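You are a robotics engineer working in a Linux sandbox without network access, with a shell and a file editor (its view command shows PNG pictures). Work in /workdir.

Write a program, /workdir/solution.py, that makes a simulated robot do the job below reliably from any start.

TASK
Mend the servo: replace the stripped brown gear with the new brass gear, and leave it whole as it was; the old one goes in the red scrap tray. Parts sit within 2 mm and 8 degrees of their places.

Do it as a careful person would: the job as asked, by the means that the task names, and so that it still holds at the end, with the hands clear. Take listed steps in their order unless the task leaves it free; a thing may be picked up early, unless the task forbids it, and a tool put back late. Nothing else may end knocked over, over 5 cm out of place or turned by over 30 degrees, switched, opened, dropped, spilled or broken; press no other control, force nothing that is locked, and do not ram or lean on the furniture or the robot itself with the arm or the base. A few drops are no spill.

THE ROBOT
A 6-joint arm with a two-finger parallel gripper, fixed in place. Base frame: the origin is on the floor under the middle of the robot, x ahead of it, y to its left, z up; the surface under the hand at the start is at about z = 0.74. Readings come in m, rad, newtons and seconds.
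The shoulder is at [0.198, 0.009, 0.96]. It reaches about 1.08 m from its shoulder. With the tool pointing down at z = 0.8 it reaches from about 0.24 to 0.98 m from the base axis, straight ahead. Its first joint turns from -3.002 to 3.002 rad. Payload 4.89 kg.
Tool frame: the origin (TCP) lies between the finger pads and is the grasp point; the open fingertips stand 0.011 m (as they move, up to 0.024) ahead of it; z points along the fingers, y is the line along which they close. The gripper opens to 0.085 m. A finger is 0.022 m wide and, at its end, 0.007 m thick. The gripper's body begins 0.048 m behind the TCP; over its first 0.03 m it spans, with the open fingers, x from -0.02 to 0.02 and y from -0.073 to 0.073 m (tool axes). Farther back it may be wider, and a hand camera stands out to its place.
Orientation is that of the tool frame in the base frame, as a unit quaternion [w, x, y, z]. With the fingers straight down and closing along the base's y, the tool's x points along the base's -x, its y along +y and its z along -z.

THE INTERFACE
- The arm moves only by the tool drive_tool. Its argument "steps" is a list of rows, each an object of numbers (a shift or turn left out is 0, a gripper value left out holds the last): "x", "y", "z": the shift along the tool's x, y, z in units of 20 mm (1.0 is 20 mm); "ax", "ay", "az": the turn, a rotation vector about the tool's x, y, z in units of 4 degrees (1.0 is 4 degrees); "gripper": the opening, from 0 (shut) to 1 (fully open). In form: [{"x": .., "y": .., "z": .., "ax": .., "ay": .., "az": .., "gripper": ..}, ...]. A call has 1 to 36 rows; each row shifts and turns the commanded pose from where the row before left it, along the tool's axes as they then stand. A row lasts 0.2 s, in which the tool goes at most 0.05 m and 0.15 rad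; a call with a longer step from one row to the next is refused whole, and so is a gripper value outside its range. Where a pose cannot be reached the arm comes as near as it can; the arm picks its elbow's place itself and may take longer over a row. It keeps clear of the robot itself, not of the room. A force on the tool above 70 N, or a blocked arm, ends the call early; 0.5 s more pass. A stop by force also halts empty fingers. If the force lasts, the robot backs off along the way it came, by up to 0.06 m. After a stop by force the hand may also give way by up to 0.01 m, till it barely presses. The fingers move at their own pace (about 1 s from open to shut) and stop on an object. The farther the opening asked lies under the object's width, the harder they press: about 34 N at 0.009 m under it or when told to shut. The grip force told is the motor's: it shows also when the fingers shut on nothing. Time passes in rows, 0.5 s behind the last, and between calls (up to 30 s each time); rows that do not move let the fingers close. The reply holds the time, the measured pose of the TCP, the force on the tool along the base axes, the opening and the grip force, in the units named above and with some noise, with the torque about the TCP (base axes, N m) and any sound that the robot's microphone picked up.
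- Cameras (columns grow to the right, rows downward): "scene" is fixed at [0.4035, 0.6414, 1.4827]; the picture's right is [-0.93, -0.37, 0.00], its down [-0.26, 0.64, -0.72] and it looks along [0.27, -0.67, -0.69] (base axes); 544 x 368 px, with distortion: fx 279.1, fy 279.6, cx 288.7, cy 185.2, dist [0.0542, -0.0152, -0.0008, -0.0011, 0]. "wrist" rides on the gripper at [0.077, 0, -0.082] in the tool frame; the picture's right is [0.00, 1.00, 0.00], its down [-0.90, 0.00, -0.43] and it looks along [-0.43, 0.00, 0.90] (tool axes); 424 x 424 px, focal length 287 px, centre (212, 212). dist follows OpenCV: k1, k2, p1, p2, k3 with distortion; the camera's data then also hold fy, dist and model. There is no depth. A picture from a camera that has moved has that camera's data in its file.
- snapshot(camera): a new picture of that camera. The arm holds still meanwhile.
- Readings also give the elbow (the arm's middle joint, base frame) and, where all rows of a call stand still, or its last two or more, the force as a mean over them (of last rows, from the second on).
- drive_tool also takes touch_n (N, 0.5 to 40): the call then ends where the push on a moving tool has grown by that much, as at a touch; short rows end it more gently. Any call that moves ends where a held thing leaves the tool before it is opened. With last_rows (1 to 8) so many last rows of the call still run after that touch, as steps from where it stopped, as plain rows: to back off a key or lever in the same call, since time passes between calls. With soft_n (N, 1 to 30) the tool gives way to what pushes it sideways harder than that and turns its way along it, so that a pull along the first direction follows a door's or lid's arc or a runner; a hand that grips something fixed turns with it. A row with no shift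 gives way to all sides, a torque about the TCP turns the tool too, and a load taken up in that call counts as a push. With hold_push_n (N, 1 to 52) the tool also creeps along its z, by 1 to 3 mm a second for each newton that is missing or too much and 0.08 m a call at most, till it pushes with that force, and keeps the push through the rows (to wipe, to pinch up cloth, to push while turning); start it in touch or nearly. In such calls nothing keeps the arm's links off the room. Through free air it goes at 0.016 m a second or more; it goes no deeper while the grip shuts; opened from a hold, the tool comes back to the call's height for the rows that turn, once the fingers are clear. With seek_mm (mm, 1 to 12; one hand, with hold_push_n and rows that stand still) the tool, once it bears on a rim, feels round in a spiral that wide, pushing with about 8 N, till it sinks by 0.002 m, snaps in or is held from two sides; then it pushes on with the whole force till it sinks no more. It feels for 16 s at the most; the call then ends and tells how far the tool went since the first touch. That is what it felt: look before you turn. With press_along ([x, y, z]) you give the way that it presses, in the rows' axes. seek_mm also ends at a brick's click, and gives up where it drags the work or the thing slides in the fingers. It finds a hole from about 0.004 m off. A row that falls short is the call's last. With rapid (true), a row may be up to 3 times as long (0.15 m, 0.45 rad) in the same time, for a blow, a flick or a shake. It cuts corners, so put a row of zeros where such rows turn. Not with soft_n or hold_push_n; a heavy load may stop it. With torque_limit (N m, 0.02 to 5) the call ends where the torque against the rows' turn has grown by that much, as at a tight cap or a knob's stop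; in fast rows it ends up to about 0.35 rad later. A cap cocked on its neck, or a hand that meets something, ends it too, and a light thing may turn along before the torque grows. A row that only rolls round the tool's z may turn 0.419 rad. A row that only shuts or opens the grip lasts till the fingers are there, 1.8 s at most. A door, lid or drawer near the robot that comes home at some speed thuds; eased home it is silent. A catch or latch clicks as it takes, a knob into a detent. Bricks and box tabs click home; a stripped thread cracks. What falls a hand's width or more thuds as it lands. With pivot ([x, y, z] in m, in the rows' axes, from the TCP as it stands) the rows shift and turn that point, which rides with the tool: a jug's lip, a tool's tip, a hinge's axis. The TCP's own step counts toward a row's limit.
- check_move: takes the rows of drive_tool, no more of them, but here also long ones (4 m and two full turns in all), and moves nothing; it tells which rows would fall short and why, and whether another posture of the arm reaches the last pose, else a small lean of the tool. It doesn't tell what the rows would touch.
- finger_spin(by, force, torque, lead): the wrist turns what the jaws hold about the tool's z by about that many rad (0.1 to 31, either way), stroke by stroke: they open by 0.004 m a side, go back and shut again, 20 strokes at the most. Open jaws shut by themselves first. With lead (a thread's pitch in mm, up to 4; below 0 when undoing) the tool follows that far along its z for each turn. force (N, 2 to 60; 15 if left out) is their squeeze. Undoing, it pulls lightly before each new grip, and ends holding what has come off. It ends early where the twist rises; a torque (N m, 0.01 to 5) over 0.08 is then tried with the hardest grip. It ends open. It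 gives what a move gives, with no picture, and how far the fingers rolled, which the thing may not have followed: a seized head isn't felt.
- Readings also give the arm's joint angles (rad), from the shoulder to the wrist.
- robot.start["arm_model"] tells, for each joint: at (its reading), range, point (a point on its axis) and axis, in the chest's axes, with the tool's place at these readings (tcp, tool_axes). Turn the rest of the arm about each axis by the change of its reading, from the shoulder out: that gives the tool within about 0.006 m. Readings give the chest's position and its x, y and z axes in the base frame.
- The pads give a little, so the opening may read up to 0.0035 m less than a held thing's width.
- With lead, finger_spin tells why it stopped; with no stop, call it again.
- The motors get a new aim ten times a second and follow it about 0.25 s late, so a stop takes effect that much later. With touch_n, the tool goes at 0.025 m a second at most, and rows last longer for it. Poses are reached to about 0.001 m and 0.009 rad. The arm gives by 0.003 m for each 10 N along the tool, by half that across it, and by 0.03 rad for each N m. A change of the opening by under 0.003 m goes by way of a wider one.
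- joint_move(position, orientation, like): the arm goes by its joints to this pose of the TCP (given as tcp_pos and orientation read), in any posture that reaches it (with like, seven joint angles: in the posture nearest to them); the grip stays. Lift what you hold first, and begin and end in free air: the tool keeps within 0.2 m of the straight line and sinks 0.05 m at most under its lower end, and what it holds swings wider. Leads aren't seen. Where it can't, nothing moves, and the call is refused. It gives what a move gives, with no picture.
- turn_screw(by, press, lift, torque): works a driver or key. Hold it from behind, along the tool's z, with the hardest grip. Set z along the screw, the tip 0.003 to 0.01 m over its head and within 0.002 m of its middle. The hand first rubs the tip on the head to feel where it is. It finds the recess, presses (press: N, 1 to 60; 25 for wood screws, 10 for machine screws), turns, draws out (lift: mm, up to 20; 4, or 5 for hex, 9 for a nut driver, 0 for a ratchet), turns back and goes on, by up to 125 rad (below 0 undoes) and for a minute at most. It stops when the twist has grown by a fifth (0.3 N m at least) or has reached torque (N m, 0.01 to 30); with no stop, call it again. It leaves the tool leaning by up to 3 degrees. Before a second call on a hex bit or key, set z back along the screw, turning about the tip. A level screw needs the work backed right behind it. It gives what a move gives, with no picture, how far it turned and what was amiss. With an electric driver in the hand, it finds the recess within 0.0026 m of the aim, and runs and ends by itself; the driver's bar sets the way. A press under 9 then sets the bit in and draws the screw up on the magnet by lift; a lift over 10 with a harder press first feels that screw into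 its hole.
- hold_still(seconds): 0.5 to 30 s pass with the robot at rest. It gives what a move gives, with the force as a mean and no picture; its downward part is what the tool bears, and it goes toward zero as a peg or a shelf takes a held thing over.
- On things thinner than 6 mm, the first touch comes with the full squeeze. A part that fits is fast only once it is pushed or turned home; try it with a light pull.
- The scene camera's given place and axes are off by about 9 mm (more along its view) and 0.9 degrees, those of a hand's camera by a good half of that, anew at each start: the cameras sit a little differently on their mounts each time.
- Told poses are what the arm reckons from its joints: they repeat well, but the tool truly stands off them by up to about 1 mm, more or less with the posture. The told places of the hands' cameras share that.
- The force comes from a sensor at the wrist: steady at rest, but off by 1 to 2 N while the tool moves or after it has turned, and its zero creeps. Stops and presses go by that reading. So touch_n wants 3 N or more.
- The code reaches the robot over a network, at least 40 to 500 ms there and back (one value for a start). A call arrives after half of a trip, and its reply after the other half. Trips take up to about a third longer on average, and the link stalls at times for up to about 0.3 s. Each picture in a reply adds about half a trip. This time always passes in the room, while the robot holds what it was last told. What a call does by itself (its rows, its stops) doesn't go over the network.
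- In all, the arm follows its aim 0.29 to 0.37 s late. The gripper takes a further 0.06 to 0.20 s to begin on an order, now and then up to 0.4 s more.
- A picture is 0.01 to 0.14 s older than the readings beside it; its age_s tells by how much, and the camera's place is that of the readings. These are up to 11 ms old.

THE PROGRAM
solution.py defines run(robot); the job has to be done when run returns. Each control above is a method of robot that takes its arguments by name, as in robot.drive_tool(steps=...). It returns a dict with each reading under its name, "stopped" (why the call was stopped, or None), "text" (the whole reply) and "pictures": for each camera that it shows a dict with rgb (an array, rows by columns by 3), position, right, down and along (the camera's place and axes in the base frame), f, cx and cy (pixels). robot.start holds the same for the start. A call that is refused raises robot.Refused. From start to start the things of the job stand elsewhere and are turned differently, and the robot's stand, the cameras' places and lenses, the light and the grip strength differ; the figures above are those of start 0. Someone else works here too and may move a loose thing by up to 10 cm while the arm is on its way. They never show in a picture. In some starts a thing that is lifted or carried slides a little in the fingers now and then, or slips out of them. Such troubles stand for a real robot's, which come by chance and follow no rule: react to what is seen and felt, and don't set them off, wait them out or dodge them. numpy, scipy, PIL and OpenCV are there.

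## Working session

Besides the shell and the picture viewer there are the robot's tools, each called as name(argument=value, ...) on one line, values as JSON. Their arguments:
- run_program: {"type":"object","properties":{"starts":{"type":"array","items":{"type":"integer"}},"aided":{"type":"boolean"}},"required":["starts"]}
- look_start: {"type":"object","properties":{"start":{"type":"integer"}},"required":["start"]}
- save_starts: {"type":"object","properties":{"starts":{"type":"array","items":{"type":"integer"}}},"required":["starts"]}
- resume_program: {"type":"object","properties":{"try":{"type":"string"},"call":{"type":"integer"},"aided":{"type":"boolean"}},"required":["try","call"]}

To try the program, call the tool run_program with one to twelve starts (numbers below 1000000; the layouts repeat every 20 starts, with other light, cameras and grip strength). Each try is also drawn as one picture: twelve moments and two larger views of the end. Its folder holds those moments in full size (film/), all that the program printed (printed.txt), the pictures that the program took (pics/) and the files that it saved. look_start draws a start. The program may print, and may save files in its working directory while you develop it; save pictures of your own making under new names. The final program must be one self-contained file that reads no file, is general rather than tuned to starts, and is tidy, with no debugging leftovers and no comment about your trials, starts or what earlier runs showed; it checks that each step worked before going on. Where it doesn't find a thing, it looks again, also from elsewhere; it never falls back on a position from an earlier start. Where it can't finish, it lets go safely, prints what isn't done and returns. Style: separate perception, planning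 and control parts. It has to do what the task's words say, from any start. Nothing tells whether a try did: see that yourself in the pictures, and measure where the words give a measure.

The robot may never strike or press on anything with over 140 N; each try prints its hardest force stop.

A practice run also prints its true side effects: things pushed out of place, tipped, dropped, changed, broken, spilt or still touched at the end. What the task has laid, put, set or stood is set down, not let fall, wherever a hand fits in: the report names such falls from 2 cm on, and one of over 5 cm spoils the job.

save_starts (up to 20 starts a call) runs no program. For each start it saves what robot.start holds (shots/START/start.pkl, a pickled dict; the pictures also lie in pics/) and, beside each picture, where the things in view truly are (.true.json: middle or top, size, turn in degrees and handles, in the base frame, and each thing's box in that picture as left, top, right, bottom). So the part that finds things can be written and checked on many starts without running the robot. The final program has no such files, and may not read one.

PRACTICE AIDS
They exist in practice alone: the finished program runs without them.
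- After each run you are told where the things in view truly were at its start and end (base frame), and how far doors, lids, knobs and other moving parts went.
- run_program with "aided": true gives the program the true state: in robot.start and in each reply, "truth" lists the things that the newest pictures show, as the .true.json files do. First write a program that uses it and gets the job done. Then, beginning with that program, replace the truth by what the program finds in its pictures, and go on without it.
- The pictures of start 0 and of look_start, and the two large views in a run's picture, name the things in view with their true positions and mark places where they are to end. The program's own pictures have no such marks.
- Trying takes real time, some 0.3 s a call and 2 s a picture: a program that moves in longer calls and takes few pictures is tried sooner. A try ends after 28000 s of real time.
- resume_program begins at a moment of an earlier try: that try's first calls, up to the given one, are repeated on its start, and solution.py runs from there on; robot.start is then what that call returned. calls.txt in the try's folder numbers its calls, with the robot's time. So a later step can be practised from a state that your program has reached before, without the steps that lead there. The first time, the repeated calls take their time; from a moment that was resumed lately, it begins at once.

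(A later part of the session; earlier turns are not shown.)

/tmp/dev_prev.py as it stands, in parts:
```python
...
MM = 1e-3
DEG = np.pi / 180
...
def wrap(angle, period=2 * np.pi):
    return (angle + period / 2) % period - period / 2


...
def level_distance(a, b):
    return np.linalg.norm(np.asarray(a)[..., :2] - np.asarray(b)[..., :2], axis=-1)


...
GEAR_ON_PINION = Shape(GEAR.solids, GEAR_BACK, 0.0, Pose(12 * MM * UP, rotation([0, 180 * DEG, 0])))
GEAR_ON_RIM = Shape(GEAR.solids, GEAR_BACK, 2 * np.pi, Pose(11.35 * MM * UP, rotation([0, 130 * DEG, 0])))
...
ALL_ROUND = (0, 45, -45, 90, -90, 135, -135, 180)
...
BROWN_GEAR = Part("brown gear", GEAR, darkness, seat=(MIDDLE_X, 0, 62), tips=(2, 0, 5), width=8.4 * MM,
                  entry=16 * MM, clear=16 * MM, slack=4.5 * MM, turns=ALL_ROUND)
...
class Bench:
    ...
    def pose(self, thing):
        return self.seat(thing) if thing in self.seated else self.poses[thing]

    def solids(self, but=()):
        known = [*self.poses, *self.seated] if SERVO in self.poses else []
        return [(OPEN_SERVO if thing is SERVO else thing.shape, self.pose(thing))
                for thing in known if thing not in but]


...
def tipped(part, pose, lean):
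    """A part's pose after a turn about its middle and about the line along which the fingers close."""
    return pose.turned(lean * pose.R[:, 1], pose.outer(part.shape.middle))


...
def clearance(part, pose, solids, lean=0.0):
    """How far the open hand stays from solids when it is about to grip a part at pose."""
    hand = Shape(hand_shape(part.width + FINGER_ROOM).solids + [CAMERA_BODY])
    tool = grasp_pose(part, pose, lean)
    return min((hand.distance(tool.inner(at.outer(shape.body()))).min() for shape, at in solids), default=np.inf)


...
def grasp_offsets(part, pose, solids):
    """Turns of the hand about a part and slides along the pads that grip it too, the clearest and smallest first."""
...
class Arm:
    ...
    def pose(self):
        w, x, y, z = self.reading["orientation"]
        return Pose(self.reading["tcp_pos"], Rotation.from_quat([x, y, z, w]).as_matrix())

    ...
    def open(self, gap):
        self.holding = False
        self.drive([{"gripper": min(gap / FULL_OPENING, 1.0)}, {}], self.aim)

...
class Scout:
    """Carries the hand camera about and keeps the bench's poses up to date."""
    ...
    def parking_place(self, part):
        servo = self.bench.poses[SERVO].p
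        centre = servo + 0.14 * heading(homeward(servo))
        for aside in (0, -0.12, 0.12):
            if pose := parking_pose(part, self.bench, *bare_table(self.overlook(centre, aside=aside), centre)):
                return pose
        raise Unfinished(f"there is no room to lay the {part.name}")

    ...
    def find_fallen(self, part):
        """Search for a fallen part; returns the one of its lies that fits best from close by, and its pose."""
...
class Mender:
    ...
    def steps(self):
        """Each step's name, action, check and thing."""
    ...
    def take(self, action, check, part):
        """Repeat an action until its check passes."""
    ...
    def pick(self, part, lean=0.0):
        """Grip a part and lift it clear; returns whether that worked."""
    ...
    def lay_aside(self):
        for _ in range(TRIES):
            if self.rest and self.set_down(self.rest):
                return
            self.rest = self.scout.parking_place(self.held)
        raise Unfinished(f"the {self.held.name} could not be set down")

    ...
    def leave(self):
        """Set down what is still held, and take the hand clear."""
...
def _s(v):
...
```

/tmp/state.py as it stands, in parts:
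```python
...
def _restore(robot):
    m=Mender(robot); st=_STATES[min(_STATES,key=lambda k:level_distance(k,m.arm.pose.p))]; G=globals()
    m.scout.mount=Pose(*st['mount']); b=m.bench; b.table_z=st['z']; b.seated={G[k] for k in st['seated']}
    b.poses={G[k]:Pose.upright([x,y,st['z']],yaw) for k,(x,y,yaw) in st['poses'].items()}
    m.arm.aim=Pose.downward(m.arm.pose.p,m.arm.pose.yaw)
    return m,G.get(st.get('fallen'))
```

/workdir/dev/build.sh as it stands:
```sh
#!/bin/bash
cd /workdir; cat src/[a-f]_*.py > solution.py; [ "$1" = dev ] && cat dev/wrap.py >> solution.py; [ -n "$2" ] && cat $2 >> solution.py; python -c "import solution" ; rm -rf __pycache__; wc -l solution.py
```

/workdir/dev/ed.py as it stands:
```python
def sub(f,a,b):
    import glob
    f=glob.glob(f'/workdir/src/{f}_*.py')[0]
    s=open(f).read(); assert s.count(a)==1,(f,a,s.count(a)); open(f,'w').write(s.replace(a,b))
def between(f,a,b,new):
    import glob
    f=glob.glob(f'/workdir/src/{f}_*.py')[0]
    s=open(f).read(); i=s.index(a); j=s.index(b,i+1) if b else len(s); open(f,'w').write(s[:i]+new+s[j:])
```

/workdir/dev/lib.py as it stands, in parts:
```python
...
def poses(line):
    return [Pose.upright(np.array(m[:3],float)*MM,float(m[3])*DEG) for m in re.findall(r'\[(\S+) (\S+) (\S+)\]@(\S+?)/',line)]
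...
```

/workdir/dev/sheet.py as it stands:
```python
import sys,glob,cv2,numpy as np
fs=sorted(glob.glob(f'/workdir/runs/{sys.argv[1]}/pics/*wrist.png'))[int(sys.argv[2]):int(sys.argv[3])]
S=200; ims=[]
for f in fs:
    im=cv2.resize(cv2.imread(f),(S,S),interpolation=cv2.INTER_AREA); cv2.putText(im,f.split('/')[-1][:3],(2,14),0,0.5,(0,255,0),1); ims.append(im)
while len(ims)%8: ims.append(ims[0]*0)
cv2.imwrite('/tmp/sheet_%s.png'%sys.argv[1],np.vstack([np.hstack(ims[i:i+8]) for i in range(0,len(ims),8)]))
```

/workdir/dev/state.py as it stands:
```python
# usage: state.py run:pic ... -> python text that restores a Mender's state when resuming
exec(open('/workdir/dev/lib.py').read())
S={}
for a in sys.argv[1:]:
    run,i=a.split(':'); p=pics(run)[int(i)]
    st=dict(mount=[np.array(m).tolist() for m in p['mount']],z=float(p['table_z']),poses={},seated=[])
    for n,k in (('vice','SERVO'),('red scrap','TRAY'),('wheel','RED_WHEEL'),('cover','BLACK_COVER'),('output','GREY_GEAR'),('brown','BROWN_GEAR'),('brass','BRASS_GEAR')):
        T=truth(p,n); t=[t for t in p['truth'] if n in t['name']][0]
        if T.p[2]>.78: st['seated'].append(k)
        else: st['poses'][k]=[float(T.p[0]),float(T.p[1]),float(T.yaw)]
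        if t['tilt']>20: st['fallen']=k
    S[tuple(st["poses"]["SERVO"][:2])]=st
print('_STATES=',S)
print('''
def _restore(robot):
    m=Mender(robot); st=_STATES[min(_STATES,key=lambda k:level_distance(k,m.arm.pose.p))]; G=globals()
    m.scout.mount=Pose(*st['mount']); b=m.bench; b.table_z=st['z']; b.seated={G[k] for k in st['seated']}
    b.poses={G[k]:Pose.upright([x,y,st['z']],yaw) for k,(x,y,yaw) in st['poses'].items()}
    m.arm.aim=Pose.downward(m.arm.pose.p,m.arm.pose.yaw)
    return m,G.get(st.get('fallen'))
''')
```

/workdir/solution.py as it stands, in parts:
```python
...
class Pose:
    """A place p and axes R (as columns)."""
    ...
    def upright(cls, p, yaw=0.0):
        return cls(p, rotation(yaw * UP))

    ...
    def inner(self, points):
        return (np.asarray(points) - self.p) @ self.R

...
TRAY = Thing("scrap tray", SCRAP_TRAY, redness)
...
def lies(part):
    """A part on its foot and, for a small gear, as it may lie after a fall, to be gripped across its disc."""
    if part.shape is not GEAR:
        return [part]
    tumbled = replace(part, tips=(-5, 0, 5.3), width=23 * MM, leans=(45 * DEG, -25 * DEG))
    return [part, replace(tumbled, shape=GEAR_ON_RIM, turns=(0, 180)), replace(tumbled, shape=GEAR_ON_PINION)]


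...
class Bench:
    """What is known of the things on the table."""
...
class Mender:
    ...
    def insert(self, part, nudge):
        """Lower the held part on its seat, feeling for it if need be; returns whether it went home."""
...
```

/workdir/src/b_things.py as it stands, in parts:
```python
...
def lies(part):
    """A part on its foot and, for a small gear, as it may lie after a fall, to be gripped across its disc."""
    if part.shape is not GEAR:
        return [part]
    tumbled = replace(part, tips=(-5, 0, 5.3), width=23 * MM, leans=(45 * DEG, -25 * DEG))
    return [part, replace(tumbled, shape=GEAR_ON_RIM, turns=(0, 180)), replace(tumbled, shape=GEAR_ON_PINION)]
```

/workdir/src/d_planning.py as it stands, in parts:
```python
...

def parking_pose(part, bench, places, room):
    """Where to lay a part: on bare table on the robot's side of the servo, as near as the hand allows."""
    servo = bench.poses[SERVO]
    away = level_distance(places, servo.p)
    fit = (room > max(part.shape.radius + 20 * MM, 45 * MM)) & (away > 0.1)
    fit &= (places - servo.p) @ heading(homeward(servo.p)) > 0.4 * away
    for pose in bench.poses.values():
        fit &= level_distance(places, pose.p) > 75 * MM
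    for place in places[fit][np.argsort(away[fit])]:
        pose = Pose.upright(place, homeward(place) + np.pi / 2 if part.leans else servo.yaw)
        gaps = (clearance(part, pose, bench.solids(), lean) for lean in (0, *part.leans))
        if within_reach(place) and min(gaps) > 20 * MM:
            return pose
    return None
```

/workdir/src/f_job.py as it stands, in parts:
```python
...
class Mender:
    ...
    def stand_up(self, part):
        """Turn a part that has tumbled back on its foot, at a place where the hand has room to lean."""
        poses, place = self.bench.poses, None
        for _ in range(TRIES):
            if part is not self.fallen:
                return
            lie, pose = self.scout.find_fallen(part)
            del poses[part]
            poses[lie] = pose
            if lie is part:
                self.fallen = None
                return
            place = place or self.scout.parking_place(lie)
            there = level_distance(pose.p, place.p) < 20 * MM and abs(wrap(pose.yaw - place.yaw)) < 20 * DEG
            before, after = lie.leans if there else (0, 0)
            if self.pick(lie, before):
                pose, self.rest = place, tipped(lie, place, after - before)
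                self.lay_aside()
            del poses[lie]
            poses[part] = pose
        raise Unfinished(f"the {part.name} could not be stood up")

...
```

```bash
cd /workdir && cat > /tmp/e4.py <<'EOF'
exec(open('/workdir/dev/ed.py').read())
sub('d','''def parking_pose(part, bench, places, room):''','''def roomiest_hold(lie, pose, solids):
    """A gear on its rim is pinched from face to face where the fingers have no room beside its disc."""
    def room(hold):
        return min(clearance(hold, pose @ grasp_offsets(hold, pose, solids)[0], solids), 3 * MM)

    pinches = [replace(lie, tips=(2, 0, 2.5), width=13 * MM, grip_turn=turn * DEG, turns=(0,)) for turn in (90, -90)]
    return max([lie, *pinches], key=room) if lie.shape is GEAR_ON_RIM else lie


def parking_pose(part, bench, places, room):''')
sub('f','''            lie, pose = self.scout.find_fallen(part)
            del poses[part]
            poses[lie] = pose
            if lie is part:
                self.fallen = None
                return
            place = place or self.scout.parking_place(lie)
            there = level_distance(pose.p, place.p) < 20 * MM and abs(wrap(pose.yaw - place.yaw)) < 20 * DEG
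            before, after = lie.leans if there else (0, 0)
            if self.pick(lie, before):
                pose, self.rest = place, tipped(lie, place, after - before)
                self.lay_aside()
            del poses[lie]
''','''            lie, pose = self.scout.find_fallen(part)
            del poses[part]
            hold = roomiest_hold(lie, pose, self.bench.solids())
            poses[hold] = pose
            if lie is part:
                self.fallen = None
                return
            place = place or self.scout.parking_place(lie)
            there = level_distance(pose.p, place.p) < 20 * MM and abs(wrap(pose.yaw - place.yaw)) < 20 * DEG
            before, after = lie.leans if there else (0, 0)
            if self.pick(hold, before):
                pose, self.rest = place, tipped(lie, place, after - before)
                self.lay_aside()
            del poses[hold]
''')
EOF
python /tmp/e4.py; grep -n "pic 1[56][0-9]" runs/060_start711021/log.txt | sed -n '1,20p' | cut -c1-60 | tr '\n' ' '; sed -n 1040,1046p runs/060_start711021/log.txt | cut -c1-120; grep -n " 72[0-9]\.\| 73[0-9]\." runs/060_start711021/calls.txt
```

```text
1132:      pic 150 1134:      pic 151 1149:        pic 152 1152:        pic 153 1172:      pic 154 1187:        pic 155 1190:        pic 156 1197:        pic 157 1200:        pic 158 1203:        pic 159 1208:      pic 160 1210:      pic 161 1225:        pic 162 1228:        pic 163 1246:      pic 164 1261:        pic 165 1264:        pic 166 1267:        pic 167 1272:      pic 168 1274:      pic 169     > find_fallen(brown gear)
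      725.9 n11 [621.6 -252.4 1078.9]@151.8/0.3 F[0.1 -0.2 -0.2] g34.8  
      727.6 n5 [626.4 -255.1 1079.1]@158.4/0.3 F[-0.5 -0.5 -0.2] g34.8  
      pic 138
      = recognise(view138, GEAR, [624.85 -245.26 739.20]@0.0/0.0, 0.0098, 3.1416, 0.0040) -> ([623.59 -253.12 739.11]@0.
      = recognise(view138, GEAR_ON_RIM, [624.85 -245.26 739.20]@0.0/0.0, 0.0101, 3.1416, 0.0040) -> ([625.61 -253.87 739
      = recognise(view138, GEAR_ON_PINION, [624.85 -245.26 739.20]@0.0/0.0, 0.0098, 3.1416, 0.0040) -> ([622.48 -250.86 
401:401 720.7 s drive_tool
402:402 721.7 s drive_tool
403:403 723.0 s drive_tool
404:404 725.9 s drive_tool
405:405 727.6 s drive_tool
406:406 727.7 s snapshot
407:407 732.7 s drive_tool
408:408 732.8 s snapshot
409:409 735.8 s drive_tool
410:410 735.9 s snapshot
411:411 739.7 s drive_tool
412:412 739.8 s snapshot
```

```bash
cd /workdir && python dev/state.py 060_start12:100 060_start711021:138 > /tmp/x_pinch.py && cat >> /tmp/x_pinch.py <<'EOF'
_STEPS=(); _WATCH=('pick','insert','lower','press','set_down')
_ff=Scout.find_fallen
def _ff2(s,p):
    r=_ff(s,p); t=[t for t in _T.values() if p.name.split()[0] in t['name']][0]; _notes.append(f"{_s(r[0].shape)[-3:]}={t['tilt']}"); return r
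Scout.find_fallen=_ff2
def _run(robot):
    global _STATES
    _STATES={k:v for k,v in _STATES.items() if level_distance(v['poses'][v['fallen']],robot.start['tcp_pos'])<.015}
    m,part=_restore(robot); m.fallen=part
    for s in m.steps()[(4 if part is BROWN_GEAR else 5):6]: m.take(*s[1:])
    m.leave()
EOF
head -c 1500 /tmp/x_pinch.py; dev/build.sh dev /tmp/x_pinch.py
```

```text
_STATES= {(0.661, -0.272): {'mount': [[-0.0009572339538040672, -0.00029487261799647176, -0.004142679144388121], [[0.9999739576905062, 0.006637302761981468, 0.0028337524294532587], [-0.006630779634501634, 0.9999753591901036, -0.002305162480597314], [-0.002848982664797636, 0.0022863124609441227, 0.9999933280142956]]], 'z': 0.7403000000000001, 'poses': {'SERVO': [0.661, -0.272, -1.8849555921538759], 'TRAY': [0.776, -0.096, -1.7976891295541595], 'RED_WHEEL': [0.542, -0.249, -1.8849555921538759], 'BLACK_COVER': [0.553, -0.338, -1.8849555921538759], 'GREY_GEAR': [0.572, -0.179, -1.8849555921538759], 'BROWN_GEAR': [0.776, -0.096, -0.7330382858376184], 'BRASS_GEAR': [0.671, -0.198, 2.356194490192345]}, 'seated': [], 'fallen': 'BRASS_GEAR'}, (0.647, -0.359): {'mount': [[0.0020849503025061975, 0.004152865850556464, -0.006579947859832289], [[0.9999581648656537, 0.006971464320633655, 0.005921756811952987], [-0.00694941974279476, 0.9999688768250445, -0.0037350965846944064], [-0.005947611600654003, 0.0036937875527259744, 0.9999754906245266]]], 'z': 0.7392, 'poses': {'SERVO': [0.647, -0.359, -2.129301687433082], 'TRAY': [0.607, -0.182, -1.3264502315156905], 'RED_WHEEL': [0.546, -0.422, -2.129301687433082], 'BLACK_COVER': [0.545, -0.302, -2.129301687433082], 'GREY_GEAR': [0.485, -0.362, -2.129301687433082], 'BROWN_GEAR': [0.624, -0.253, -2.4085543677521746], 'BRASS_GEAR': [0.587, -0.605, -2.303834612632515]},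 'seated': [], 'fallen': 'BROWN_GEAR'}}

def _restore(robot):
    m=Mender(robot); s1473 solution.py
```

resume_program(try="060_start12", call=390, aided=true)

```text
start 12: the program ran to its end; ended at 906 s after 109 calls; force stops 0; side effects: none; picture: runs/061_start12/film.png
truly, at the start (base frame, m): servo in its vice middle [0.661, -0.272, 0.779], turned -108.0 degrees; new brass gear middle [0.663, -0.154, 0.746], turned -43.0 degrees; black gear cover middle [0.661, -0.272, 0.808], turned -108.0 degrees; red servo wheel middle [0.666, -0.257, 0.829], turned -108.0 degrees; scrap tray top [0.776, -0.096, 0.744], turned -103.0 degrees
truly, at the end (base frame, m): servo in its vice middle [0.661, -0.272, 0.779], turned -108.0 degrees; silver second gear middle [0.666, -0.257, 0.803], turned -108.0 degrees; new brass gear middle [0.661, -0.273, 0.808], turned -88.0 degrees; grey output gear middle [0.572, -0.179, 0.752], turned -108.0 degrees; ball bearing middle [0.572, -0.179, 0.748], turned -108.0 degrees; black gear cover middle [0.553, -0.338, 0.754], turned -108.0 degrees; red servo wheel middle [0.542, -0.249, 0.745], turned -108.0 degrees; stripped brown gear middle [0.776, -0.096, 0.75], turned -42.0 degrees; scrap tray top [0.776, -0.096, 0.744], turned -103.0 degrees; servo leaflet middle [0.962, -0.299, 0.873], turned -88.0 degrees; red scrap tray middle [0.776, -0.096, 0.755], turned -103.0 degrees; white servo tray middle [0.709, -0.49, 0.749], turned -103.0 degrees
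TRUTH ['wheel[30.9 -120.3 -84.0]@-0/0', 'cover[96.1 -82.3 -54.0]@-0/0', 'output[-44.9 -113.4 -67.0]@-0/0', 'bearing[-44.9 -113.4 -67.0]@-0/0']; 26 pics cpu 17; RIM=131; RIM=131; EAR=0
```

resume_program(try="060_start711021", call=403, aided=true)

```text
start 711021: the program ran to its end; ended at 1056 s after 167 calls; force stops 0; side effects: servo worn was dropped, not set down; picture: runs/062_start711021/film.png
truly, at the start (base frame, m): servo in its vice middle [0.647, -0.359, 0.779], turned -122.0 degrees; new brass gear middle [0.587, -0.605, 0.75], turned -132.0 degrees; black gear cover middle [0.647, -0.359, 0.808], turned -122.0 degrees; red servo wheel middle [0.656, -0.346, 0.829], turned -122.0 degrees; scrap tray top [0.607, -0.182, 0.744], turned -76.0 degrees; teal junior t-shirt middle [0.616, 0.2, 0.778], its own corners (two of the hem, then the upper outer ends) [[0.609, 0.176, 0.773], [0.641, 0.198, 0.746], [0.557, 0.223, 0.745], [0.712, 0.26, 0.745]], the middle of its top edge [0.631, 0.269, 0.746], 17% lying open; white laundry tub middle [0.61, 0.21, 0.775], turned 0.0 degrees; red scrap tray middle [0.607, -0.182, 0.755], turned -76.0 degrees
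truly, at the end (base frame, m): servo in its vice middle [0.647, -0.359, 0.779], turned -122.0 degrees; white first gear middle [0.647, -0.36, 0.798], turned -122.0 degrees; silver second gear middle [0.656, -0.346, 0.803], turned -122.0 degrees; new brass gear middle [0.587, -0.605, 0.75], turned -132.0 degrees; grey output gear middle [0.485, -0.362, 0.752], turned -122.0 degrees; black gear cover middle [0.545, -0.302, 0.754], turned -122.0 degrees; red servo wheel middle [0.546, -0.422, 0.745], turned -122.0 degrees; stripped brown gear middle [0.624, -0.253, 0.747], turned -138.0 degrees; scrap tray top [0.608, -0.182, 0.744], turned -76.0 degrees; red scrap tray middle [0.608, -0.182, 0.755], turned -76.0 degrees; servo leaflet middle [0.853, -0.336, 0.873], turned -92.0 degrees; white servo tray middle [0.607, -0.617, 0.749], turned -97.0 degrees
TRUTH ['wheel[122.9 -52.3 -84.0]@0/0', 'cover[5.7 -116.7 -54.0]@0/0', 'output[104.4 -135.8 -67.0]@0/0', 'brass[239.5 79.5 -58.0]@-10/0', 'bearing[104.4 -135.8 -67.0]@0/0', 'brown']; 52 pics cpu 37; UNSCRAPPED; RIM=134; lower(); pick(brown gear); RIM=134; lower(); pick(brown gear); RIM=134; lower(); pick(brown gear); RIM=134; lower(); pick(brown gear); RIM=134; lower(); pick(brown gear); RIM=134; lower(); pick(brown gear); ^^
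  File "solution.py", line 1137, in take
    action(part)
    ~~~~~~^^^^^^
  File "solution.py", line 1377, in w
    try: r=fn(*a,**k)
           ~~^^^^^^^^
  File "solution.py", line 1177, in scrap
    self.stand_up(part)
    ~~~~~~~~~~~~~^^^^^^
  File "solution.py", line 1377, in w
    try: r=fn(*a,**k)
           ~~^^^^^^^^
  File "solution.py", line 1276, in stand_up
    raise Unfinished(f"the {part.name} could not be stood up")
<run_path>.Unfinished: the brown
```

```bash
cd /workdir && grep -B4 "lower(.*False" runs/062_start711021/log.txt | grep -v trim| cut -c1-150 | head -20; grep "= locate(" runs/062_start711021/log.txt | head -3;  cat > /tmp/t.py <<'EOF'
import sys; sys.path.insert(0,'/workdir'); sys.dont_write_bytecode=True
import solution as S
from solution import *
st=S._STATES[(0.647, -0.359)]; b=Bench(); b.seated=set(); G=vars(S)
b.poses={G[k]:Pose.upright([x,y,st['z']],yaw) for k,(x,y,yaw) in st['poses'].items()}; del b.poses[BROWN_GEAR]
lie=lies(BROWN_GEAR)[1]; pose=Pose.upright([.6268,-.2549,.7385],147.8*DEG)
print('in tray frame',b.poses[TRAY].inner(pose.p)/MM, (pose.yaw-b.poses[TRAY].yaw)/DEG)
for h in [lie]+[replace(lie, tips=(2, 0, 2.5), width=13 * MM, grip_turn=t * DEG, turns=(0,)) for t in (90, -90)]:
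    for o in grasp_offsets(h,pose,b.solids()):
        print(h.grip_turn/DEG,o.p/MM,o.yaw/DEG,[round(clearance(h,pose@o,[s])/MM,1) for s in b.solids()])
EOF
python /tmp/t.py
```

```text
      776.1 n5 [621.6 -253.6 803.8]@158.9/0.3 F[0.3 -0.6 -0.2] g34.8  
      777.6 n4 [622.0 -253.6 803.8]@159.0/0.3 F[-0.1 -0.6 -0.2] g34.8  
        779.2 n11t [621.7 -253.7 792.3]@159.0/0.2 F[-0.2 0.3 0.8] g34.8 stopped in row 5: TOUCH 
      = lower(0.7686) -> False
--
      827.3 n4 [628.1 -255.4 803.2]@146.9/0.3 F[0.1 0.2 0.4] g34.8  
      828.8 n4 [627.8 -255.5 803.4]@146.8/0.3 F[0.1 0.1 0.5] g34.8  
        830.4 n11t [628.1 -255.6 792.5]@146.8/0.3 F[-0.4 0.1 0.4] g34.8 stopped in row 5: TOUCH 
      = lower(0.7682) -> False
--
      896.0 n4 [633.7 -257.6 803.5]@157.2/0.2 F[-0.2 -0.2 -0.2] g34.8  
      897.5 n4 [633.1 -257.9 803.8]@157.4/0.2 F[-0.2 -0.3 -0.3] g34.8  
        899.2 n11t [633.0 -258.1 792.4]@157.4/0.1 F[0.3 0.3 1.1] g34.8 stopped in row 5: TOUCH 
      = lower(0.7685) -> False
--
      945.2 n5 [622.4 -253.5 802.9]@154.7/0.3 F[0.5 0.1 -0.4] g34.8  
      946.7 n4 [622.4 -253.5 803.1]@154.5/0.3 F[0.4 0.2 -0.1] g34.8  
        948.2 n11t [621.8 -253.2 792.2]@154.5/0.4 F[-0.3 -0.1 0.9] g34.8 stopped in row 5: TOUCH 
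      = lower(0.7680) -> False
--
      = locate(brown gear) -> [626.84 -255.10 739.09]@158.8/0.0
      = locate(brown gear) -> [626.82 -255.10 738.69]@146.9/0.0
      = locate(brown gear) -> [626.88 -255.26 738.98]@157.1/0.0
in tray frame [75.52461198  1.57574919 -0.7       ] 223.8
0.0 [-0.  0.  0.] 180.0 [np.float64(24.4), np.float64(-5.5), np.float64(97.5), np.float64(15.4), np.float64(82.2), np.float64(233.5)]
0.0 [-6.00000000e+00  7.34788079e-16  0.00000000e+00] 180.0 [np.float64(18.4), np.float64(-5.5), np.float64(97.5), np.float64(16.5), np.float64(82.2), np.float64(233.5)]
0.0 [-1.20000000e+01  1.46957616e-15  0.00000000e+00] 180.0 [np.float64(12.4), np.float64(-5.2), np.float64(97.5), np.float64(16.5), np.float64(82.2), np.float64(233.5)]
90.0 [3.061617e-16 5.000000e+00 0.000000e+00] 0.0 [np.float64(8.7), np.float64(-6.2), np.float64(125.5), np.float64(24.9), np.float64(110.2), np.float64(261.5)]
90.0 [0. 0. 0.] 0.0 [np.float64(8.7), np.float64(-8.0), np.float64(130.5), np.float64(29.9), np.float64(115.2), np.float64(266.5)]
90.0 [1.5308085e-16 2.5000000e+00 0.0000000e+00] 0.0 [np.float64(8.7), np.float64(-8.0), np.float64(128.0), np.float64(27.4), np.float64(112.7), np.float64(264.0)]
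-90.0 [ 0. -0.  0.] 0.0 [np.float64(8.7), np.float64(-8.0), np.float64(85.5), np.float64(29.9), np.float64(70.7), np.float64(201.5)]
-90.0 [ 3.061617e-16 -5.000000e+00  0.000000e+00] 0.0 [np.float64(11.4), np.float64(-7.8), np.float64(85.5), np.float64(34.9), np.float64(70.7), np.float64(206.5)]
-90.0 [ 1.5308085e-16 -2.5000000e+00  0.0000000e+00] 0.0 [np.float64(9.0), np.float64(-8.0), np.float64(85.5), np.float64(32.4), np.float64(70.7), np.float64(204.0)]
```

```bash
cd /workdir && cat > /tmp/e5.py <<'EOF'
exec(open('/workdir/dev/ed.py').read())
sub('d','''    """A gear on its rim is pinched from face to face where the fingers have no room beside its disc."""''','''    """Where the fingers have no room beside the disc of a gear on its rim, they take its faces, or take it aslant."""''')
sub('d','''    return max([lie, *pinches], key=room) if lie.shape is GEAR_ON_RIM else lie''','''    return max([lie, *pinches, replace(lie, turns=ALL_ROUND)], key=room) if lie.shape is GEAR_ON_RIM else lie''')
EOF
python /tmp/e5.py; dev/build.sh dev /tmp/x_pinch.py
```

```text
1473 solution.py
```

resume_program(try="060_start711021", call=403, aided=true)

```text
start 711021: the program ran to its end; ended at 1893 s after 574 calls; force stops 0; side effects: none; picture: runs/063_start711021/film.png
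truly, at the start (base frame, m): servo in its vice middle [0.647, -0.359, 0.779], turned -122.0 degrees; new brass gear middle [0.587, -0.605, 0.75], turned -132.0 degrees; black gear cover middle [0.647, -0.359, 0.808], turned -122.0 degrees; red servo wheel middle [0.656, -0.346, 0.829], turned -122.0 degrees; scrap tray top [0.607, -0.182, 0.744], turned -76.0 degrees; teal junior t-shirt middle [0.616, 0.2, 0.778], its own corners (two of the hem, then the upper outer ends) [[0.609, 0.176, 0.773], [0.641, 0.198, 0.746], [0.557, 0.223, 0.745], [0.712, 0.26, 0.745]], the middle of its top edge [0.631, 0.269, 0.746], 17% lying open; white laundry tub middle [0.61, 0.21, 0.775], turned 0.0 degrees; red scrap tray middle [0.607, -0.182, 0.755], turned -76.0 degrees
truly, at the end (base frame, m): servo in its vice middle [0.647, -0.359, 0.779], turned -122.0 degrees; white first gear middle [0.647, -0.36, 0.798], turned -122.0 degrees; silver second gear middle [0.656, -0.346, 0.803], turned -122.0 degrees; new brass gear middle [0.587, -0.605, 0.75], turned -132.0 degrees; grey output gear middle [0.485, -0.362, 0.752], turned -122.0 degrees; black gear cover middle [0.545, -0.302, 0.754], turned -122.0 degrees; red servo wheel middle [0.546, -0.422, 0.745], turned -122.0 degrees; stripped brown gear middle [0.464, -0.483, 0.751], turned -46.0 degrees; scrap tray top [0.607, -0.181, 0.744], turned -76.0 degrees; white servo tray middle [0.607, -0.617, 0.749], turned -97.0 degrees; servo leaflet middle [0.853, -0.336, 0.873], turned -92.0 degrees
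TRUTH ['wheel[122.9 -52.3 -84.0]@0/0', 'cover[5.7 -116.7 -54.0]@0/0', 'output[104.4 -135.8 -67.0]@0/0', 'brass[239.5 79.5 -58.0]@-10/0', 'bearing[104.4 -135.8 -67.0]@0/0', 'brown']; 267 pics cpu 316; UNSCRAPPED; RIM=134; pick(brown gear); RIM=131; se = self.scout.find_fallen(part)
                ~~~~~~~~~~~~~~~~~~~~~~^^^^^^
  File "solution.py", line 1466, in _ff2
    r=_ff(s,p); t=[t for t in _T.values() if p.name.split()[0] in t['name']][0]; _notes.append(f"{_s(r[0].shape)[-3:]}={t['tilt']}"); return r
  File "solution.py", line 1377, in w
    try: r=fn(*a,**k)
           ~~^^^^^^^^
  File "solution.py", line 1088, in find_fallen
    raise Unfinished(f"the {part.name} was not found")
<run_path>.Unfinished: the brown gear was not found
```

```bash
cd /workdir && grep -n "|brown\|= grip\|= find_fallen\|parking_pose" runs/063_start711021/log.txt | cut -c1-190 | head -30; python dev/sheet.py 063_start711021 14 30
```

```text
54:    = find_fallen(brown gear) -> (brown gear, [626.92 -254.83 738.65]@148.1/0.0)
59:      = parking_pose(brown gear, ., array, array) -> [464.58 -481.07 739.20]@-136.0/0.0
82:        787.1 n3 [629.5 -261.3 773.8]@-76.8/0.5 F[1.2 -1.1 6.6] g8.0   |brown [627 -250 749]@-111.0/115
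83:      = grip(0.0230) -> False
84:      789.9 n2 [630.9 -261.5 778.0]@-76.9/0.8 F[-0.3 0.0 -0.0] g34.8   |brown [620 -253 747]@-106.0/131
126:    = find_fallen(brown gear) -> (brown gear, [623.56 -251.92 737.89]@-166.9/0.0)
146:        839.9 n3 [622.6 -254.9 766.3]@98.5/0.2 F[-0.0 0.0 1.8] g12.0   |brown [622 -252 751]@-81.0/89
147:      = grip(0.0130) -> True
148:      842.0 n7 [621.9 -254.4 784.5]@98.5/0.3 F[-0.2 0.0 -0.5] g12.0   |brown [622 -252 769]@-81.0/89
152:        843.5 n4 [622.4 -254.0 884.1]@98.5/0.3 F[0.6 -0.4 -0.9] g12.0   |brown [622 -251 869]@-81.0/89
153:        847.0 n14 [465.7 -484.5 803.5]@134.1/0.1 F[-0.0 -1.4 -0.9] g12.0   |brown [464 -483 788]@-45.0/89
154:          849.5 n9t [465.9 -485.1 777.6]@134.1/0.1 F[-0.0 0.2 -0.2] g12.0   |brown [464 -483 762]@-45.0/89
156:          853.7 n26t [465.9 -484.8 766.4]@134.1/0.1 F[-0.2 0.1 0.2] g12.0 stopped in row 18: TOUCH  |brown [464 -483 751]@-45.0/89
```

View /tmp/sheet_063_start711021.png

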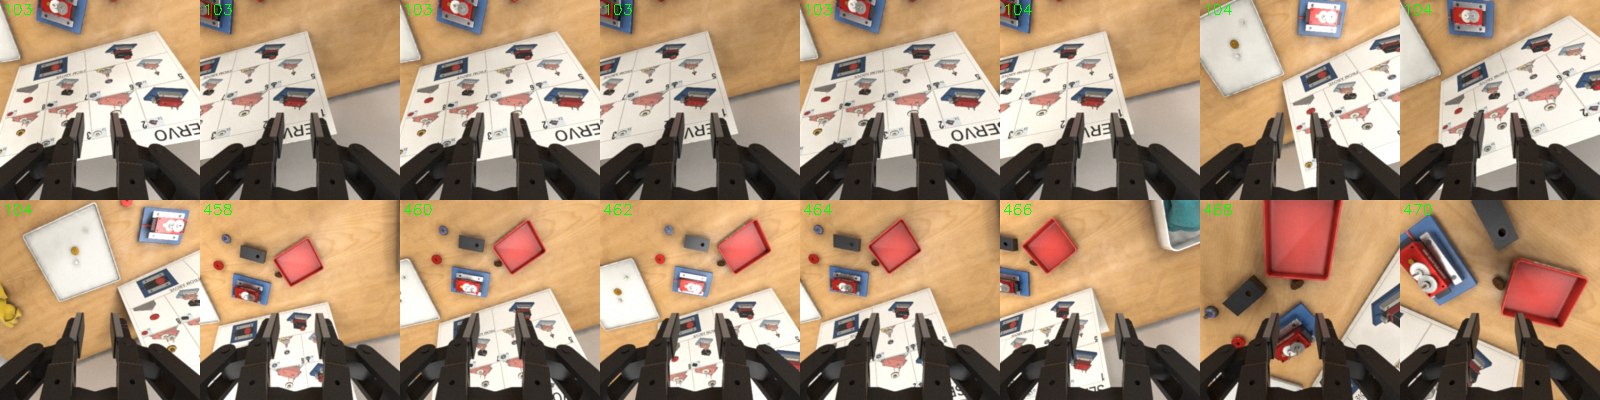

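```bash
cd /workdir && cat > /tmp/e6.py <<'EOF'
exec(open('/workdir/dev/ed.py').read())
sub('d','''    pinches = [replace(lie, tips=(2, 0, 2.5), width=13 * MM, grip_turn=turn * DEG, turns=(0,)) for turn in (90, -90)]
    return max([lie, *pinches, replace(lie, turns=ALL_ROUND)], key=room) if lie.shape is GEAR_ON_RIM else lie''','''    return max(holds(lie), key=room)''')
sub('d','''    """Where the fingers have no room beside the disc of a gear on its rim, they take its faces, or take it aslant."""''','''    """The first hold on a part that leaves the fingers room beside solids, else the one that comes nearest."""''')
sub('b','''replace(tumbled, shape=GEAR_ON_PINION)]
''','''replace(tumbled, shape=GEAR_ON_PINION)]


def holds(lie):
    """Ways to grip a part. A gear on its rim can also be pinched by its faces, or be swung round by a grip aslant."""
    if lie.shape is not GEAR_ON_RIM:
        return [lie]
    pinch = replace(lie, tips=(2, 0, 2.5), width=13 * MM, grip_turn=90 * DEG, turns=(0,), leans=(0, 8 * DEG))
    return [lie, pinch, replace(pinch, grip_turn=-90 * DEG), replace(lie, turns=ALL_ROUND, leans=(0, 0))]
''')
sub('f','''            before, after = lie.leans if there else (0, 0)''','''            before, after = hold.leans if there or hold is not lie else (0, 0)''')
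EOF
python /tmp/e6.py; dev/build.sh dev /tmp/x_pinch.py; awk 'length>120' src/*.py; sed -i 's/^fs=sorted(glob.glob(f.\(.*\)wrist.png.))/fs=sorted(glob.glob(f"\1wrist.png"),key=lambda f:int(f.split("\/")[-1].split("_")[0]))/' dev/sheet.py; head -2 dev/sheet.py
```

```text
1480 solution.py
import sys,glob,cv2,numpy as np
fs=sorted(glob.glob(f"/workdir/runs/{sys.argv[1]}/pics/*wrist.png"),key=lambda f:int(f.split("/")[-1].split("_")[0]))[int(sys.argv[2]):int(sys.argv[3])]
```

resume_program(try="060_start711021", call=403, aided=true)

```text
start 711021: the program ran to its end; ended at 1058 s after 166 calls; force stops 0; side effects: none; picture: runs/064_start711021/film.png
truly, at the start (base frame, m): servo in its vice middle [0.647, -0.359, 0.779], turned -122.0 degrees; new brass gear middle [0.587, -0.605, 0.75], turned -132.0 degrees; black gear cover middle [0.647, -0.359, 0.808], turned -122.0 degrees; red servo wheel middle [0.656, -0.346, 0.829], turned -122.0 degrees; scrap tray top [0.607, -0.182, 0.744], turned -76.0 degrees; teal junior t-shirt middle [0.616, 0.2, 0.778], its own corners (two of the hem, then the upper outer ends) [[0.609, 0.176, 0.773], [0.641, 0.198, 0.746], [0.557, 0.223, 0.745], [0.712, 0.26, 0.745]], the middle of its top edge [0.631, 0.269, 0.746], 17% lying open; white laundry tub middle [0.61, 0.21, 0.775], turned 0.0 degrees; red scrap tray middle [0.607, -0.182, 0.755], turned -76.0 degrees
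truly, at the end (base frame, m): servo in its vice middle [0.647, -0.359, 0.779], turned -122.0 degrees; silver second gear middle [0.656, -0.346, 0.803], turned -122.0 degrees; new brass gear middle [0.647, -0.36, 0.808], turned -122.0 degrees; grey output gear middle [0.485, -0.362, 0.752], turned -122.0 degrees; ball bearing middle [0.485, -0.362, 0.748], turned -122.0 degrees; black gear cover middle [0.545, -0.302, 0.754], turned -122.0 degrees; red servo wheel middle [0.546, -0.422, 0.745], turned -122.0 degrees; stripped brown gear middle [0.607, -0.182, 0.75], turned 111.0 degrees; scrap tray top [0.607, -0.182, 0.744], turned -76.0 degrees; servo leaflet middle [0.853, -0.336, 0.873], turned -92.0 degrees; red scrap tray middle [0.607, -0.182, 0.755], turned -76.0 degrees; white servo tray middle [0.607, -0.617, 0.749], turned -97.0 degrees
TRUTH ['wheel[122.9 -52.3 -84.0]@0/0', 'cover[5.7 -116.7 -54.0]@0/0', 'output[104.4 -135.8 -67.0]@0/0', 'bearing[104.4 -135.8 -67.0]@0/0']; 40 pics cpu 29; UNSCRAPPED; RIM=134; pick(brown gear); RIM=131; RIM=131; EAR=0
```

```bash
cd /workdir && dev/build.sh dev
```

```text
1460 solution.py
```

run_program(starts=[830000,831001,832002,833003,834004,835005,836006,837007,838008,839009,840010,841011], aided=true)

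```text
start 830000: the program ran to its end; ended at 482 s after 295 calls; force stops 0; side effects: none; picture: runs/065_start830000/film.png
truly, at the start (base frame, m): servo in its vice middle [0.59, -0.279, 0.779], turned -44.0 degrees; new brass gear middle [0.622, -0.471, 0.75], turned 102.0 degrees; black gear cover middle [0.59, -0.279, 0.808], turned -44.0 degrees; red servo wheel middle [0.578, -0.268, 0.829], turned -44.0 degrees; scrap tray top [0.631, -0.096, 0.744], turned -72.0 degrees; red scrap tray middle [0.631, -0.096, 0.755], turned -72.0 degrees; white servo tray middle [0.621, -0.511, 0.749], turned -92.0 degrees
truly, at the end (base frame, m): servo in its vice middle [0.59, -0.279, 0.779], turned -44.0 degrees; black gear cover middle [0.59, -0.279, 0.808], turned -44.0 degrees; red servo wheel middle [0.578, -0.268, 0.829], turned -44.0 degrees; stripped brown gear middle [0.632, -0.096, 0.75], turned -8.0 degrees; scrap tray top [0.631, -0.096, 0.744], turned -72.0 degrees; red scrap tray middle [0.631, -0.096, 0.755], turned -72.0 degrees; servo leaflet middle [0.865, -0.295, 0.873], turned -88.0 degrees
The servo is mended and the brown gear is in the scrap tray.
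TRUTH ok; 56 pics cpu 13;

start 831001: the program ran to its end; ended at 594 s after 322 calls; force stops 0; side effects: none; picture: runs/065_start831001/film.png
truly, at the start (base frame, m): servo in its vice middle [0.647, -0.359, 0.779], turned -122.0 degrees; new brass gear middle [0.587, -0.605, 0.75], turned -132.0 degrees; black gear cover middle [0.647, -0.359, 0.808], turned -122.0 degrees; red servo wheel middle [0.656, -0.346, 0.829], turned -122.0 degrees; scrap tray top [0.607, -0.182, 0.744], turned -76.0 degrees
truly, at the end (base frame, m): servo in its vice middle [0.647, -0.359, 0.779], turned -122.0 degrees; black gear cover middle [0.647, -0.359, 0.808], turned -122.0 degrees; red servo wheel middle [0.656, -0.346, 0.829], turned -122.0 degrees; stripped brown gear middle [0.607, -0.182, 0.75], turned -17.0 degrees; scrap tray top [0.607, -0.182, 0.744], turned -76.0 degrees; red scrap tray middle [0.607, -0.182, 0.755], turned -76.0 degrees; servo leaflet middle [0.853, -0.336, 0.873], turned -92.0 degrees
The servo is mended and the brown gear is in the scrap tray.
TRUTH ok; 64 pics cpu 18; sight_seat(output gear)

start 832002: the program ran to its end; ended at 530 s after 289 calls; force stops 0; side effects: none; picture: runs/065_start832002/film.png
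truly, at the start (base frame, m): servo in its vice middle [0.679, -0.308, 0.779], turned -61.0 degrees; new brass gear middle [0.583, -0.209, 0.746], turned -81.0 degrees; black gear cover middle [0.679, -0.308, 0.808], turned -61.0 degrees; red servo wheel middle [0.671, -0.294, 0.829], turned -61.0 degrees; scrap tray top [0.609, -0.042, 0.744], turned -77.0 degrees; white servo tray middle [0.612, -0.521, 0.749], turned -93.0 degrees; servo leaflet middle [0.865, -0.26, 0.873], turned -90.0 degrees; red scrap tray middle [0.609, -0.042, 0.755], turned -77.0 degrees
truly, at the end (base frame, m): servo in its vice middle [0.678, -0.308, 0.779], turned -61.0 degrees; black gear cover middle [0.678, -0.308, 0.808], turned -61.0 degrees; red servo wheel middle [0.671, -0.294, 0.829], turned -60.0 degrees; stripped brown gear middle [0.609, -0.043, 0.75], turned -4.0 degrees; scrap tray top [0.609, -0.042, 0.744], turned -77.0 degrees; red scrap tray middle [0.609, -0.042, 0.755], turned -77.0 degrees; servo leaflet middle [0.865, -0.26, 0.873], turned -90.0 degrees
The servo is mended and the brown gear is in the scrap tray.
TRUTH ok; 62 pics cpu 16;

start 833003: the program ran to its end; ended at 525 s after 289 calls; force stops 0; side effects: none; picture: runs/065_start833003/film.png
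truly, at the start (base frame, m): servo in its vice middle [0.271, 0.494, 0.779], turned -44.0 degrees; new brass gear middle [0.316, 0.612, 0.746], turned -106.0 degrees; grey output gear middle [0.259, 0.505, 0.819], turned -44.0 degrees; black gear cover middle [0.271, 0.494, 0.808], turned -44.0 degrees; red servo wheel middle [0.259, 0.505, 0.829], turned -44.0 degrees; scrap tray top [0.122, 0.592, 0.744], turned 0.0 degrees; red scrap tray middle [0.122, 0.592, 0.755], turned 0.0 degrees; servo leaflet middle [0.312, 0.805, 0.873], turned 4.0 degrees; white servo tray middle [0.539, 0.554, 0.749], turned 3.0 degrees
truly, at the end (base frame, m): servo in its vice middle [0.27, 0.493, 0.779], turned -44.0 degrees; grey output gear middle [0.259, 0.504, 0.819], turned -44.0 degrees; black gear cover middle [0.27, 0.493, 0.808], turned -44.0 degrees; red servo wheel middle [0.259, 0.504, 0.829], turned -44.0 degrees; stripped brown gear middle [0.121, 0.592, 0.75], turned 78.0 degrees; scrap tray top [0.122, 0.593, 0.744], turned 0.0 degrees; red scrap tray middle [0.122, 0.593, 0.755], turned 0.0 degrees; servo leaflet middle [0.312, 0.805, 0.873], turned 4.0 degrees
The servo is mended and the brown gear is in the scrap tray.
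TRUTH ok; 56 pics cpu 13;

start 834004: the program ran to its end; ended at 516 s after 293 calls; force stops 0; side effects: none; picture: runs/065_start834004/film.png
truly, at the start (base frame, m): servo in its vice middle [0.407, 0.586, 0.779], turned -19.0 degrees; black gear cover middle [0.407, 0.586, 0.808], turned -19.0 degrees; scrap tray top [0.205, 0.572, 0.744], turned 13.0 degrees
truly, at the end (base frame, m): servo in its vice middle [0.407, 0.586, 0.779], turned -19.0 degrees; black gear cover middle [0.407, 0.586, 0.808], turned -19.0 degrees; red servo wheel middle [0.392, 0.591, 0.829], turned -19.0 degrees; stripped brown gear middle [0.206, 0.572, 0.75], turned 70.0 degrees; scrap tray top [0.205, 0.572, 0.744], turned 13.0 degrees; red scrap tray middle [0.205, 0.572, 0.755], turned 13.0 degrees; servo leaflet middle [0.427, 0.8, 0.873], turned 2.0 degrees
The servo is mended and the brown gear is in the scrap tray.
TRUTH ok; 56 pics cpu 13;

start 835005: the program ran to its end; ended at 514 s after 279 calls; force stops 0; side effects: none; picture: runs/065_start835005/film.png
truly, at the start (base frame, m): servo in its vice middle [0.578, -0.268, 0.779], turned -78.0 degrees; new brass gear middle [0.673, -0.438, 0.746], turned 174.0 degrees; black gear cover middle [0.578, -0.268, 0.808], turned -78.0 degrees; red servo wheel middle [0.575, -0.252, 0.829], turned -78.0 degrees; scrap tray top [0.712, -0.237, 0.744], turned 175.0 degrees
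truly, at the end (base frame, m): servo in its vice middle [0.578, -0.268, 0.779], turned -78.0 degrees; grey output gear middle [0.575, -0.252, 0.819], turned -78.0 degrees; black gear cover middle [0.578, -0.268, 0.808], turned -78.0 degrees; red servo wheel middle [0.575, -0.252, 0.829], turned -78.0 degrees; stripped brown gear middle [0.712, -0.237, 0.75], turned -18.0 degrees; scrap tray top [0.712, -0.237, 0.744], turned 175.0 degrees; red scrap tray middle [0.712, -0.237, 0.755], turned 175.0 degrees; servo leaflet middle [0.914, -0.332, 0.873], turned -89.0 degrees
The servo is mended and the brown gear is in the scrap tray.
TRUTH ok; 56 pics cpu 13;

start 836006: the program ran to its end; ended at 610 s after 284 calls; force stops 0; side effects: none; picture: runs/065_start836006/film.png
truly, at the start (base frame, m): servo in its vice middle [0.323, 0.546, 0.779], turned 7.0 degrees; new brass gear middle [0.629, 0.498, 0.75], turned 100.0 degrees; grey output gear middle [0.307, 0.544, 0.819], turned 7.0 degrees; black gear cover middle [0.323, 0.546, 0.808], turned 7.0 degrees; red servo wheel middle [0.307, 0.544, 0.829], turned 7.0 degrees; scrap tray top [0.162, 0.589, 0.744], turned 20.0 degrees; white servo tray middle [0.605, 0.563, 0.749], turned -2.0 degrees; red scrap tray middle [0.162, 0.589, 0.755], turned 20.0 degrees; servo leaflet middle [0.332, 0.803, 0.873], turned 0.0 degrees
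truly, at the end (base frame, m): servo in its vice middle [0.323, 0.546, 0.779], turned 7.0 degrees; black gear cover middle [0.323, 0.546, 0.808], turned 7.0 degrees; red servo wheel middle [0.307, 0.544, 0.829], turned 7.0 degrees; stripped brown gear middle [0.162, 0.589, 0.75], turned 74.0 degrees; scrap tray top [0.162, 0.589, 0.744], turned 20.0 degrees; red scrap tray middle [0.162, 0.589, 0.755], turned 20.0 degrees; servo leaflet middle [0.332, 0.803, 0.873], turned 0.0 degrees
The servo is mended and the brown gear is in the scrap tray.
TRUTH ok; 56 pics cpu 13;

start 837007: the program ran to its end; ended at 535 s after 300 calls; force stops 0; side effects: none; picture: runs/065_start837007/film.png
truly, at the start (base frame, m): servo in its vice middle [0.338, 0.6, 0.779], turned -25.0 degrees; new brass gear middle [0.543, 0.601, 0.75], turned -113.0 degrees; grey output gear middle [0.323, 0.607, 0.819], turned -25.0 degrees; black gear cover middle [0.338, 0.6, 0.808], turned -25.0 degrees; red servo wheel middle [0.323, 0.607, 0.829], turned -25.0 degrees; scrap tray top [0.186, 0.618, 0.744], turned 0.0 degrees; red scrap tray middle [0.186, 0.618, 0.755], turned 0.0 degrees; servo leaflet middle [0.424, 0.802, 0.873], turned 1.0 degrees; white servo tray middle [0.606, 0.572, 0.749], turned -3.0 degrees
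truly, at the end (base frame, m): servo in its vice middle [0.338, 0.6, 0.779], turned -25.0 degrees; black gear cover middle [0.338, 0.6, 0.808], turned -25.0 degrees; red servo wheel middle [0.323, 0.607, 0.829], turned -25.0 degrees; stripped brown gear middle [0.186, 0.618, 0.75], turned 73.0 degrees; scrap tray top [0.186, 0.618, 0.744], turned 0.0 degrees; red scrap tray middle [0.186, 0.618, 0.755], turned 0.0 degrees; servo leaflet middle [0.424, 0.802, 0.873], turned 1.0 degrees
The servo is mended and the brown gear is in the scrap tray.
TRUTH ok; 56 pics cpu 14;

start 838008: the program ran to its end; ended at 561 s after 277 calls; force stops 0; side effects: none; picture: runs/065_start838008/film.png
truly, at the start (base frame, m): servo in its vice middle [0.248, 0.634, 0.779], turned -8.0 degrees; new brass gear middle [0.327, 0.509, 0.746], turned -57.0 degrees; black gear cover middle [0.248, 0.634, 0.808], turned -8.0 degrees; red servo wheel middle [0.232, 0.636, 0.829], turned -8.0 degrees; scrap tray top [0.295, 0.379, 0.744], turned 90.0 degrees; red scrap tray middle [0.295, 0.379, 0.755], turned 90.0 degrees
truly, at the end (base frame, m): servo in its vice middle [0.248, 0.634, 0.779], turned -8.0 degrees; black gear cover middle [0.248, 0.634, 0.808], turned -8.0 degrees; red servo wheel middle [0.232, 0.636, 0.829], turned -8.0 degrees; stripped brown gear middle [0.295, 0.379, 0.75], turned 52.0 degrees; scrap tray top [0.295, 0.379, 0.744], turned 90.0 degrees; red scrap tray middle [0.295, 0.379, 0.755], turned 90.0 degrees
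The servo is mended and the brown gear is in the scrap tray.
TRUTH ok; 59 pics cpu 19;

start 839009: the program ran to its end; ended at 524 s after 280 calls; force stops 0; side effects: none; picture: runs/065_start839009/film.png
truly, at the start (base frame, m): servo in its vice middle [0.677, -0.277, 0.779], turned -85.0 degrees; new brass gear middle [0.631, -0.472, 0.75], turned -48.0 degrees; black gear cover middle [0.677, -0.277, 0.808], turned -85.0 degrees; red servo wheel middle [0.676, -0.261, 0.829], turned -85.0 degrees; scrap tray top [0.7, -0.097, 0.744], turned -80.0 degrees
truly, at the end (base frame, m): servo in its vice middle [0.677, -0.277, 0.779], turned -85.0 degrees; grey output gear middle [0.676, -0.261, 0.819], turned -76.0 degrees; black gear cover middle [0.677, -0.277, 0.808], turned -85.0 degrees; red servo wheel middle [0.676, -0.261, 0.829], turned -85.0 degrees; stripped brown gear middle [0.699, -0.097, 0.75], turned -18.0 degrees; scrap tray top [0.7, -0.097, 0.744], turned -80.0 degrees; red scrap tray middle [0.7, -0.097, 0.755], turned -80.0 degrees; servo leaflet middle [0.907, -0.2, 0.873], turned -90.0 degrees
The servo is mended and the brown gear is in the scrap tray.
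TRUTH ok; 56 pics cpu 13;

start 840010: the program ran to its end; ended at 499 s after 272 calls; force stops 0; side effects: none; picture: runs/065_start840010/film.png
truly, at the start (base frame, m): servo in its vice middle [0.372, 0.566, 0.779], turned -41.0 degrees; new brass gear middle [0.533, 0.416, 0.746], turned -163.0 degrees; black gear cover middle [0.372, 0.566, 0.808], turned -41.0 degrees; red servo wheel middle [0.36, 0.577, 0.829], turned -41.0 degrees; scrap tray top [0.152, 0.566, 0.744], turned 16.0 degrees; red scrap tray middle [0.152, 0.566, 0.755], turned 16.0 degrees; teal junior t-shirt middle [-0.199, 0.566, 0.778], its own corners (two of the hem, then the upper outer ends) [[-0.176, 0.559, 0.773], [-0.197, 0.592, 0.746], [-0.223, 0.507, 0.745], [-0.26, 0.662, 0.745]], the middle of its top edge [-0.269, 0.581, 0.746], 17% lying open; white laundry tub middle [-0.21, 0.56, 0.775], turned 90.0 degrees; servo leaflet middle [0.315, 0.819, 0.873], turned 1.0 degrees
truly, at the end (base frame, m): servo in its vice middle [0.372, 0.566, 0.779], turned -41.0 degrees; black gear cover middle [0.372, 0.566, 0.808], turned -41.0 degrees; red servo wheel middle [0.359, 0.577, 0.829], turned -41.0 degrees; stripped brown gear middle [0.151, 0.566, 0.75], turned 75.0 degrees; scrap tray top [0.152, 0.566, 0.744], turned 16.0 degrees; red scrap tray middle [0.152, 0.566, 0.755], turned 16.0 degrees; servo leaflet middle [0.315, 0.819, 0.873], turned 1.0 degrees
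The servo is mended and the brown gear is in the scrap tray.
TRUTH ok; 56 pics cpu 14;

start 841011: the program ran to its end; ended at 523 s after 285 calls; force stops 0; side effects: none; picture: runs/065_start841011/film.png
truly, at the start (base frame, m): servo in its vice middle [0.534, -0.283, 0.779], turned -48.0 degrees; new brass gear middle [0.665, -0.228, 0.746], turned 177.0 degrees; black gear cover middle [0.534, -0.283, 0.808], turned -48.0 degrees; red servo wheel middle [0.523, -0.271, 0.829], turned -48.0 degrees; scrap tray top [0.603, -0.067, 0.744], turned -84.0 degrees; white servo tray middle [0.615, -0.515, 0.749], turned -90.0 degrees
truly, at the end (base frame, m): servo in its vice middle [0.534, -0.283, 0.779], turned -48.0 degrees; grey output gear middle [0.523, -0.271, 0.819], turned -48.0 degrees; black gear cover middle [0.534, -0.283, 0.808], turned -47.0 degrees; red servo wheel middle [0.523, -0.271, 0.829], turned -48.0 degrees; stripped brown gear middle [0.604, -0.067, 0.75], turned -7.0 degrees; scrap tray top [0.604, -0.067, 0.744], turned -84.0 degrees; red scrap tray middle [0.604, -0.067, 0.755], turned -84.0 degrees; servo leaflet middle [0.85, -0.268, 0.873], turned -93.0 degrees
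The servo is mended and the brown gear is in the scrap tray.
TRUTH ok; 58 pics cpu 13;
```

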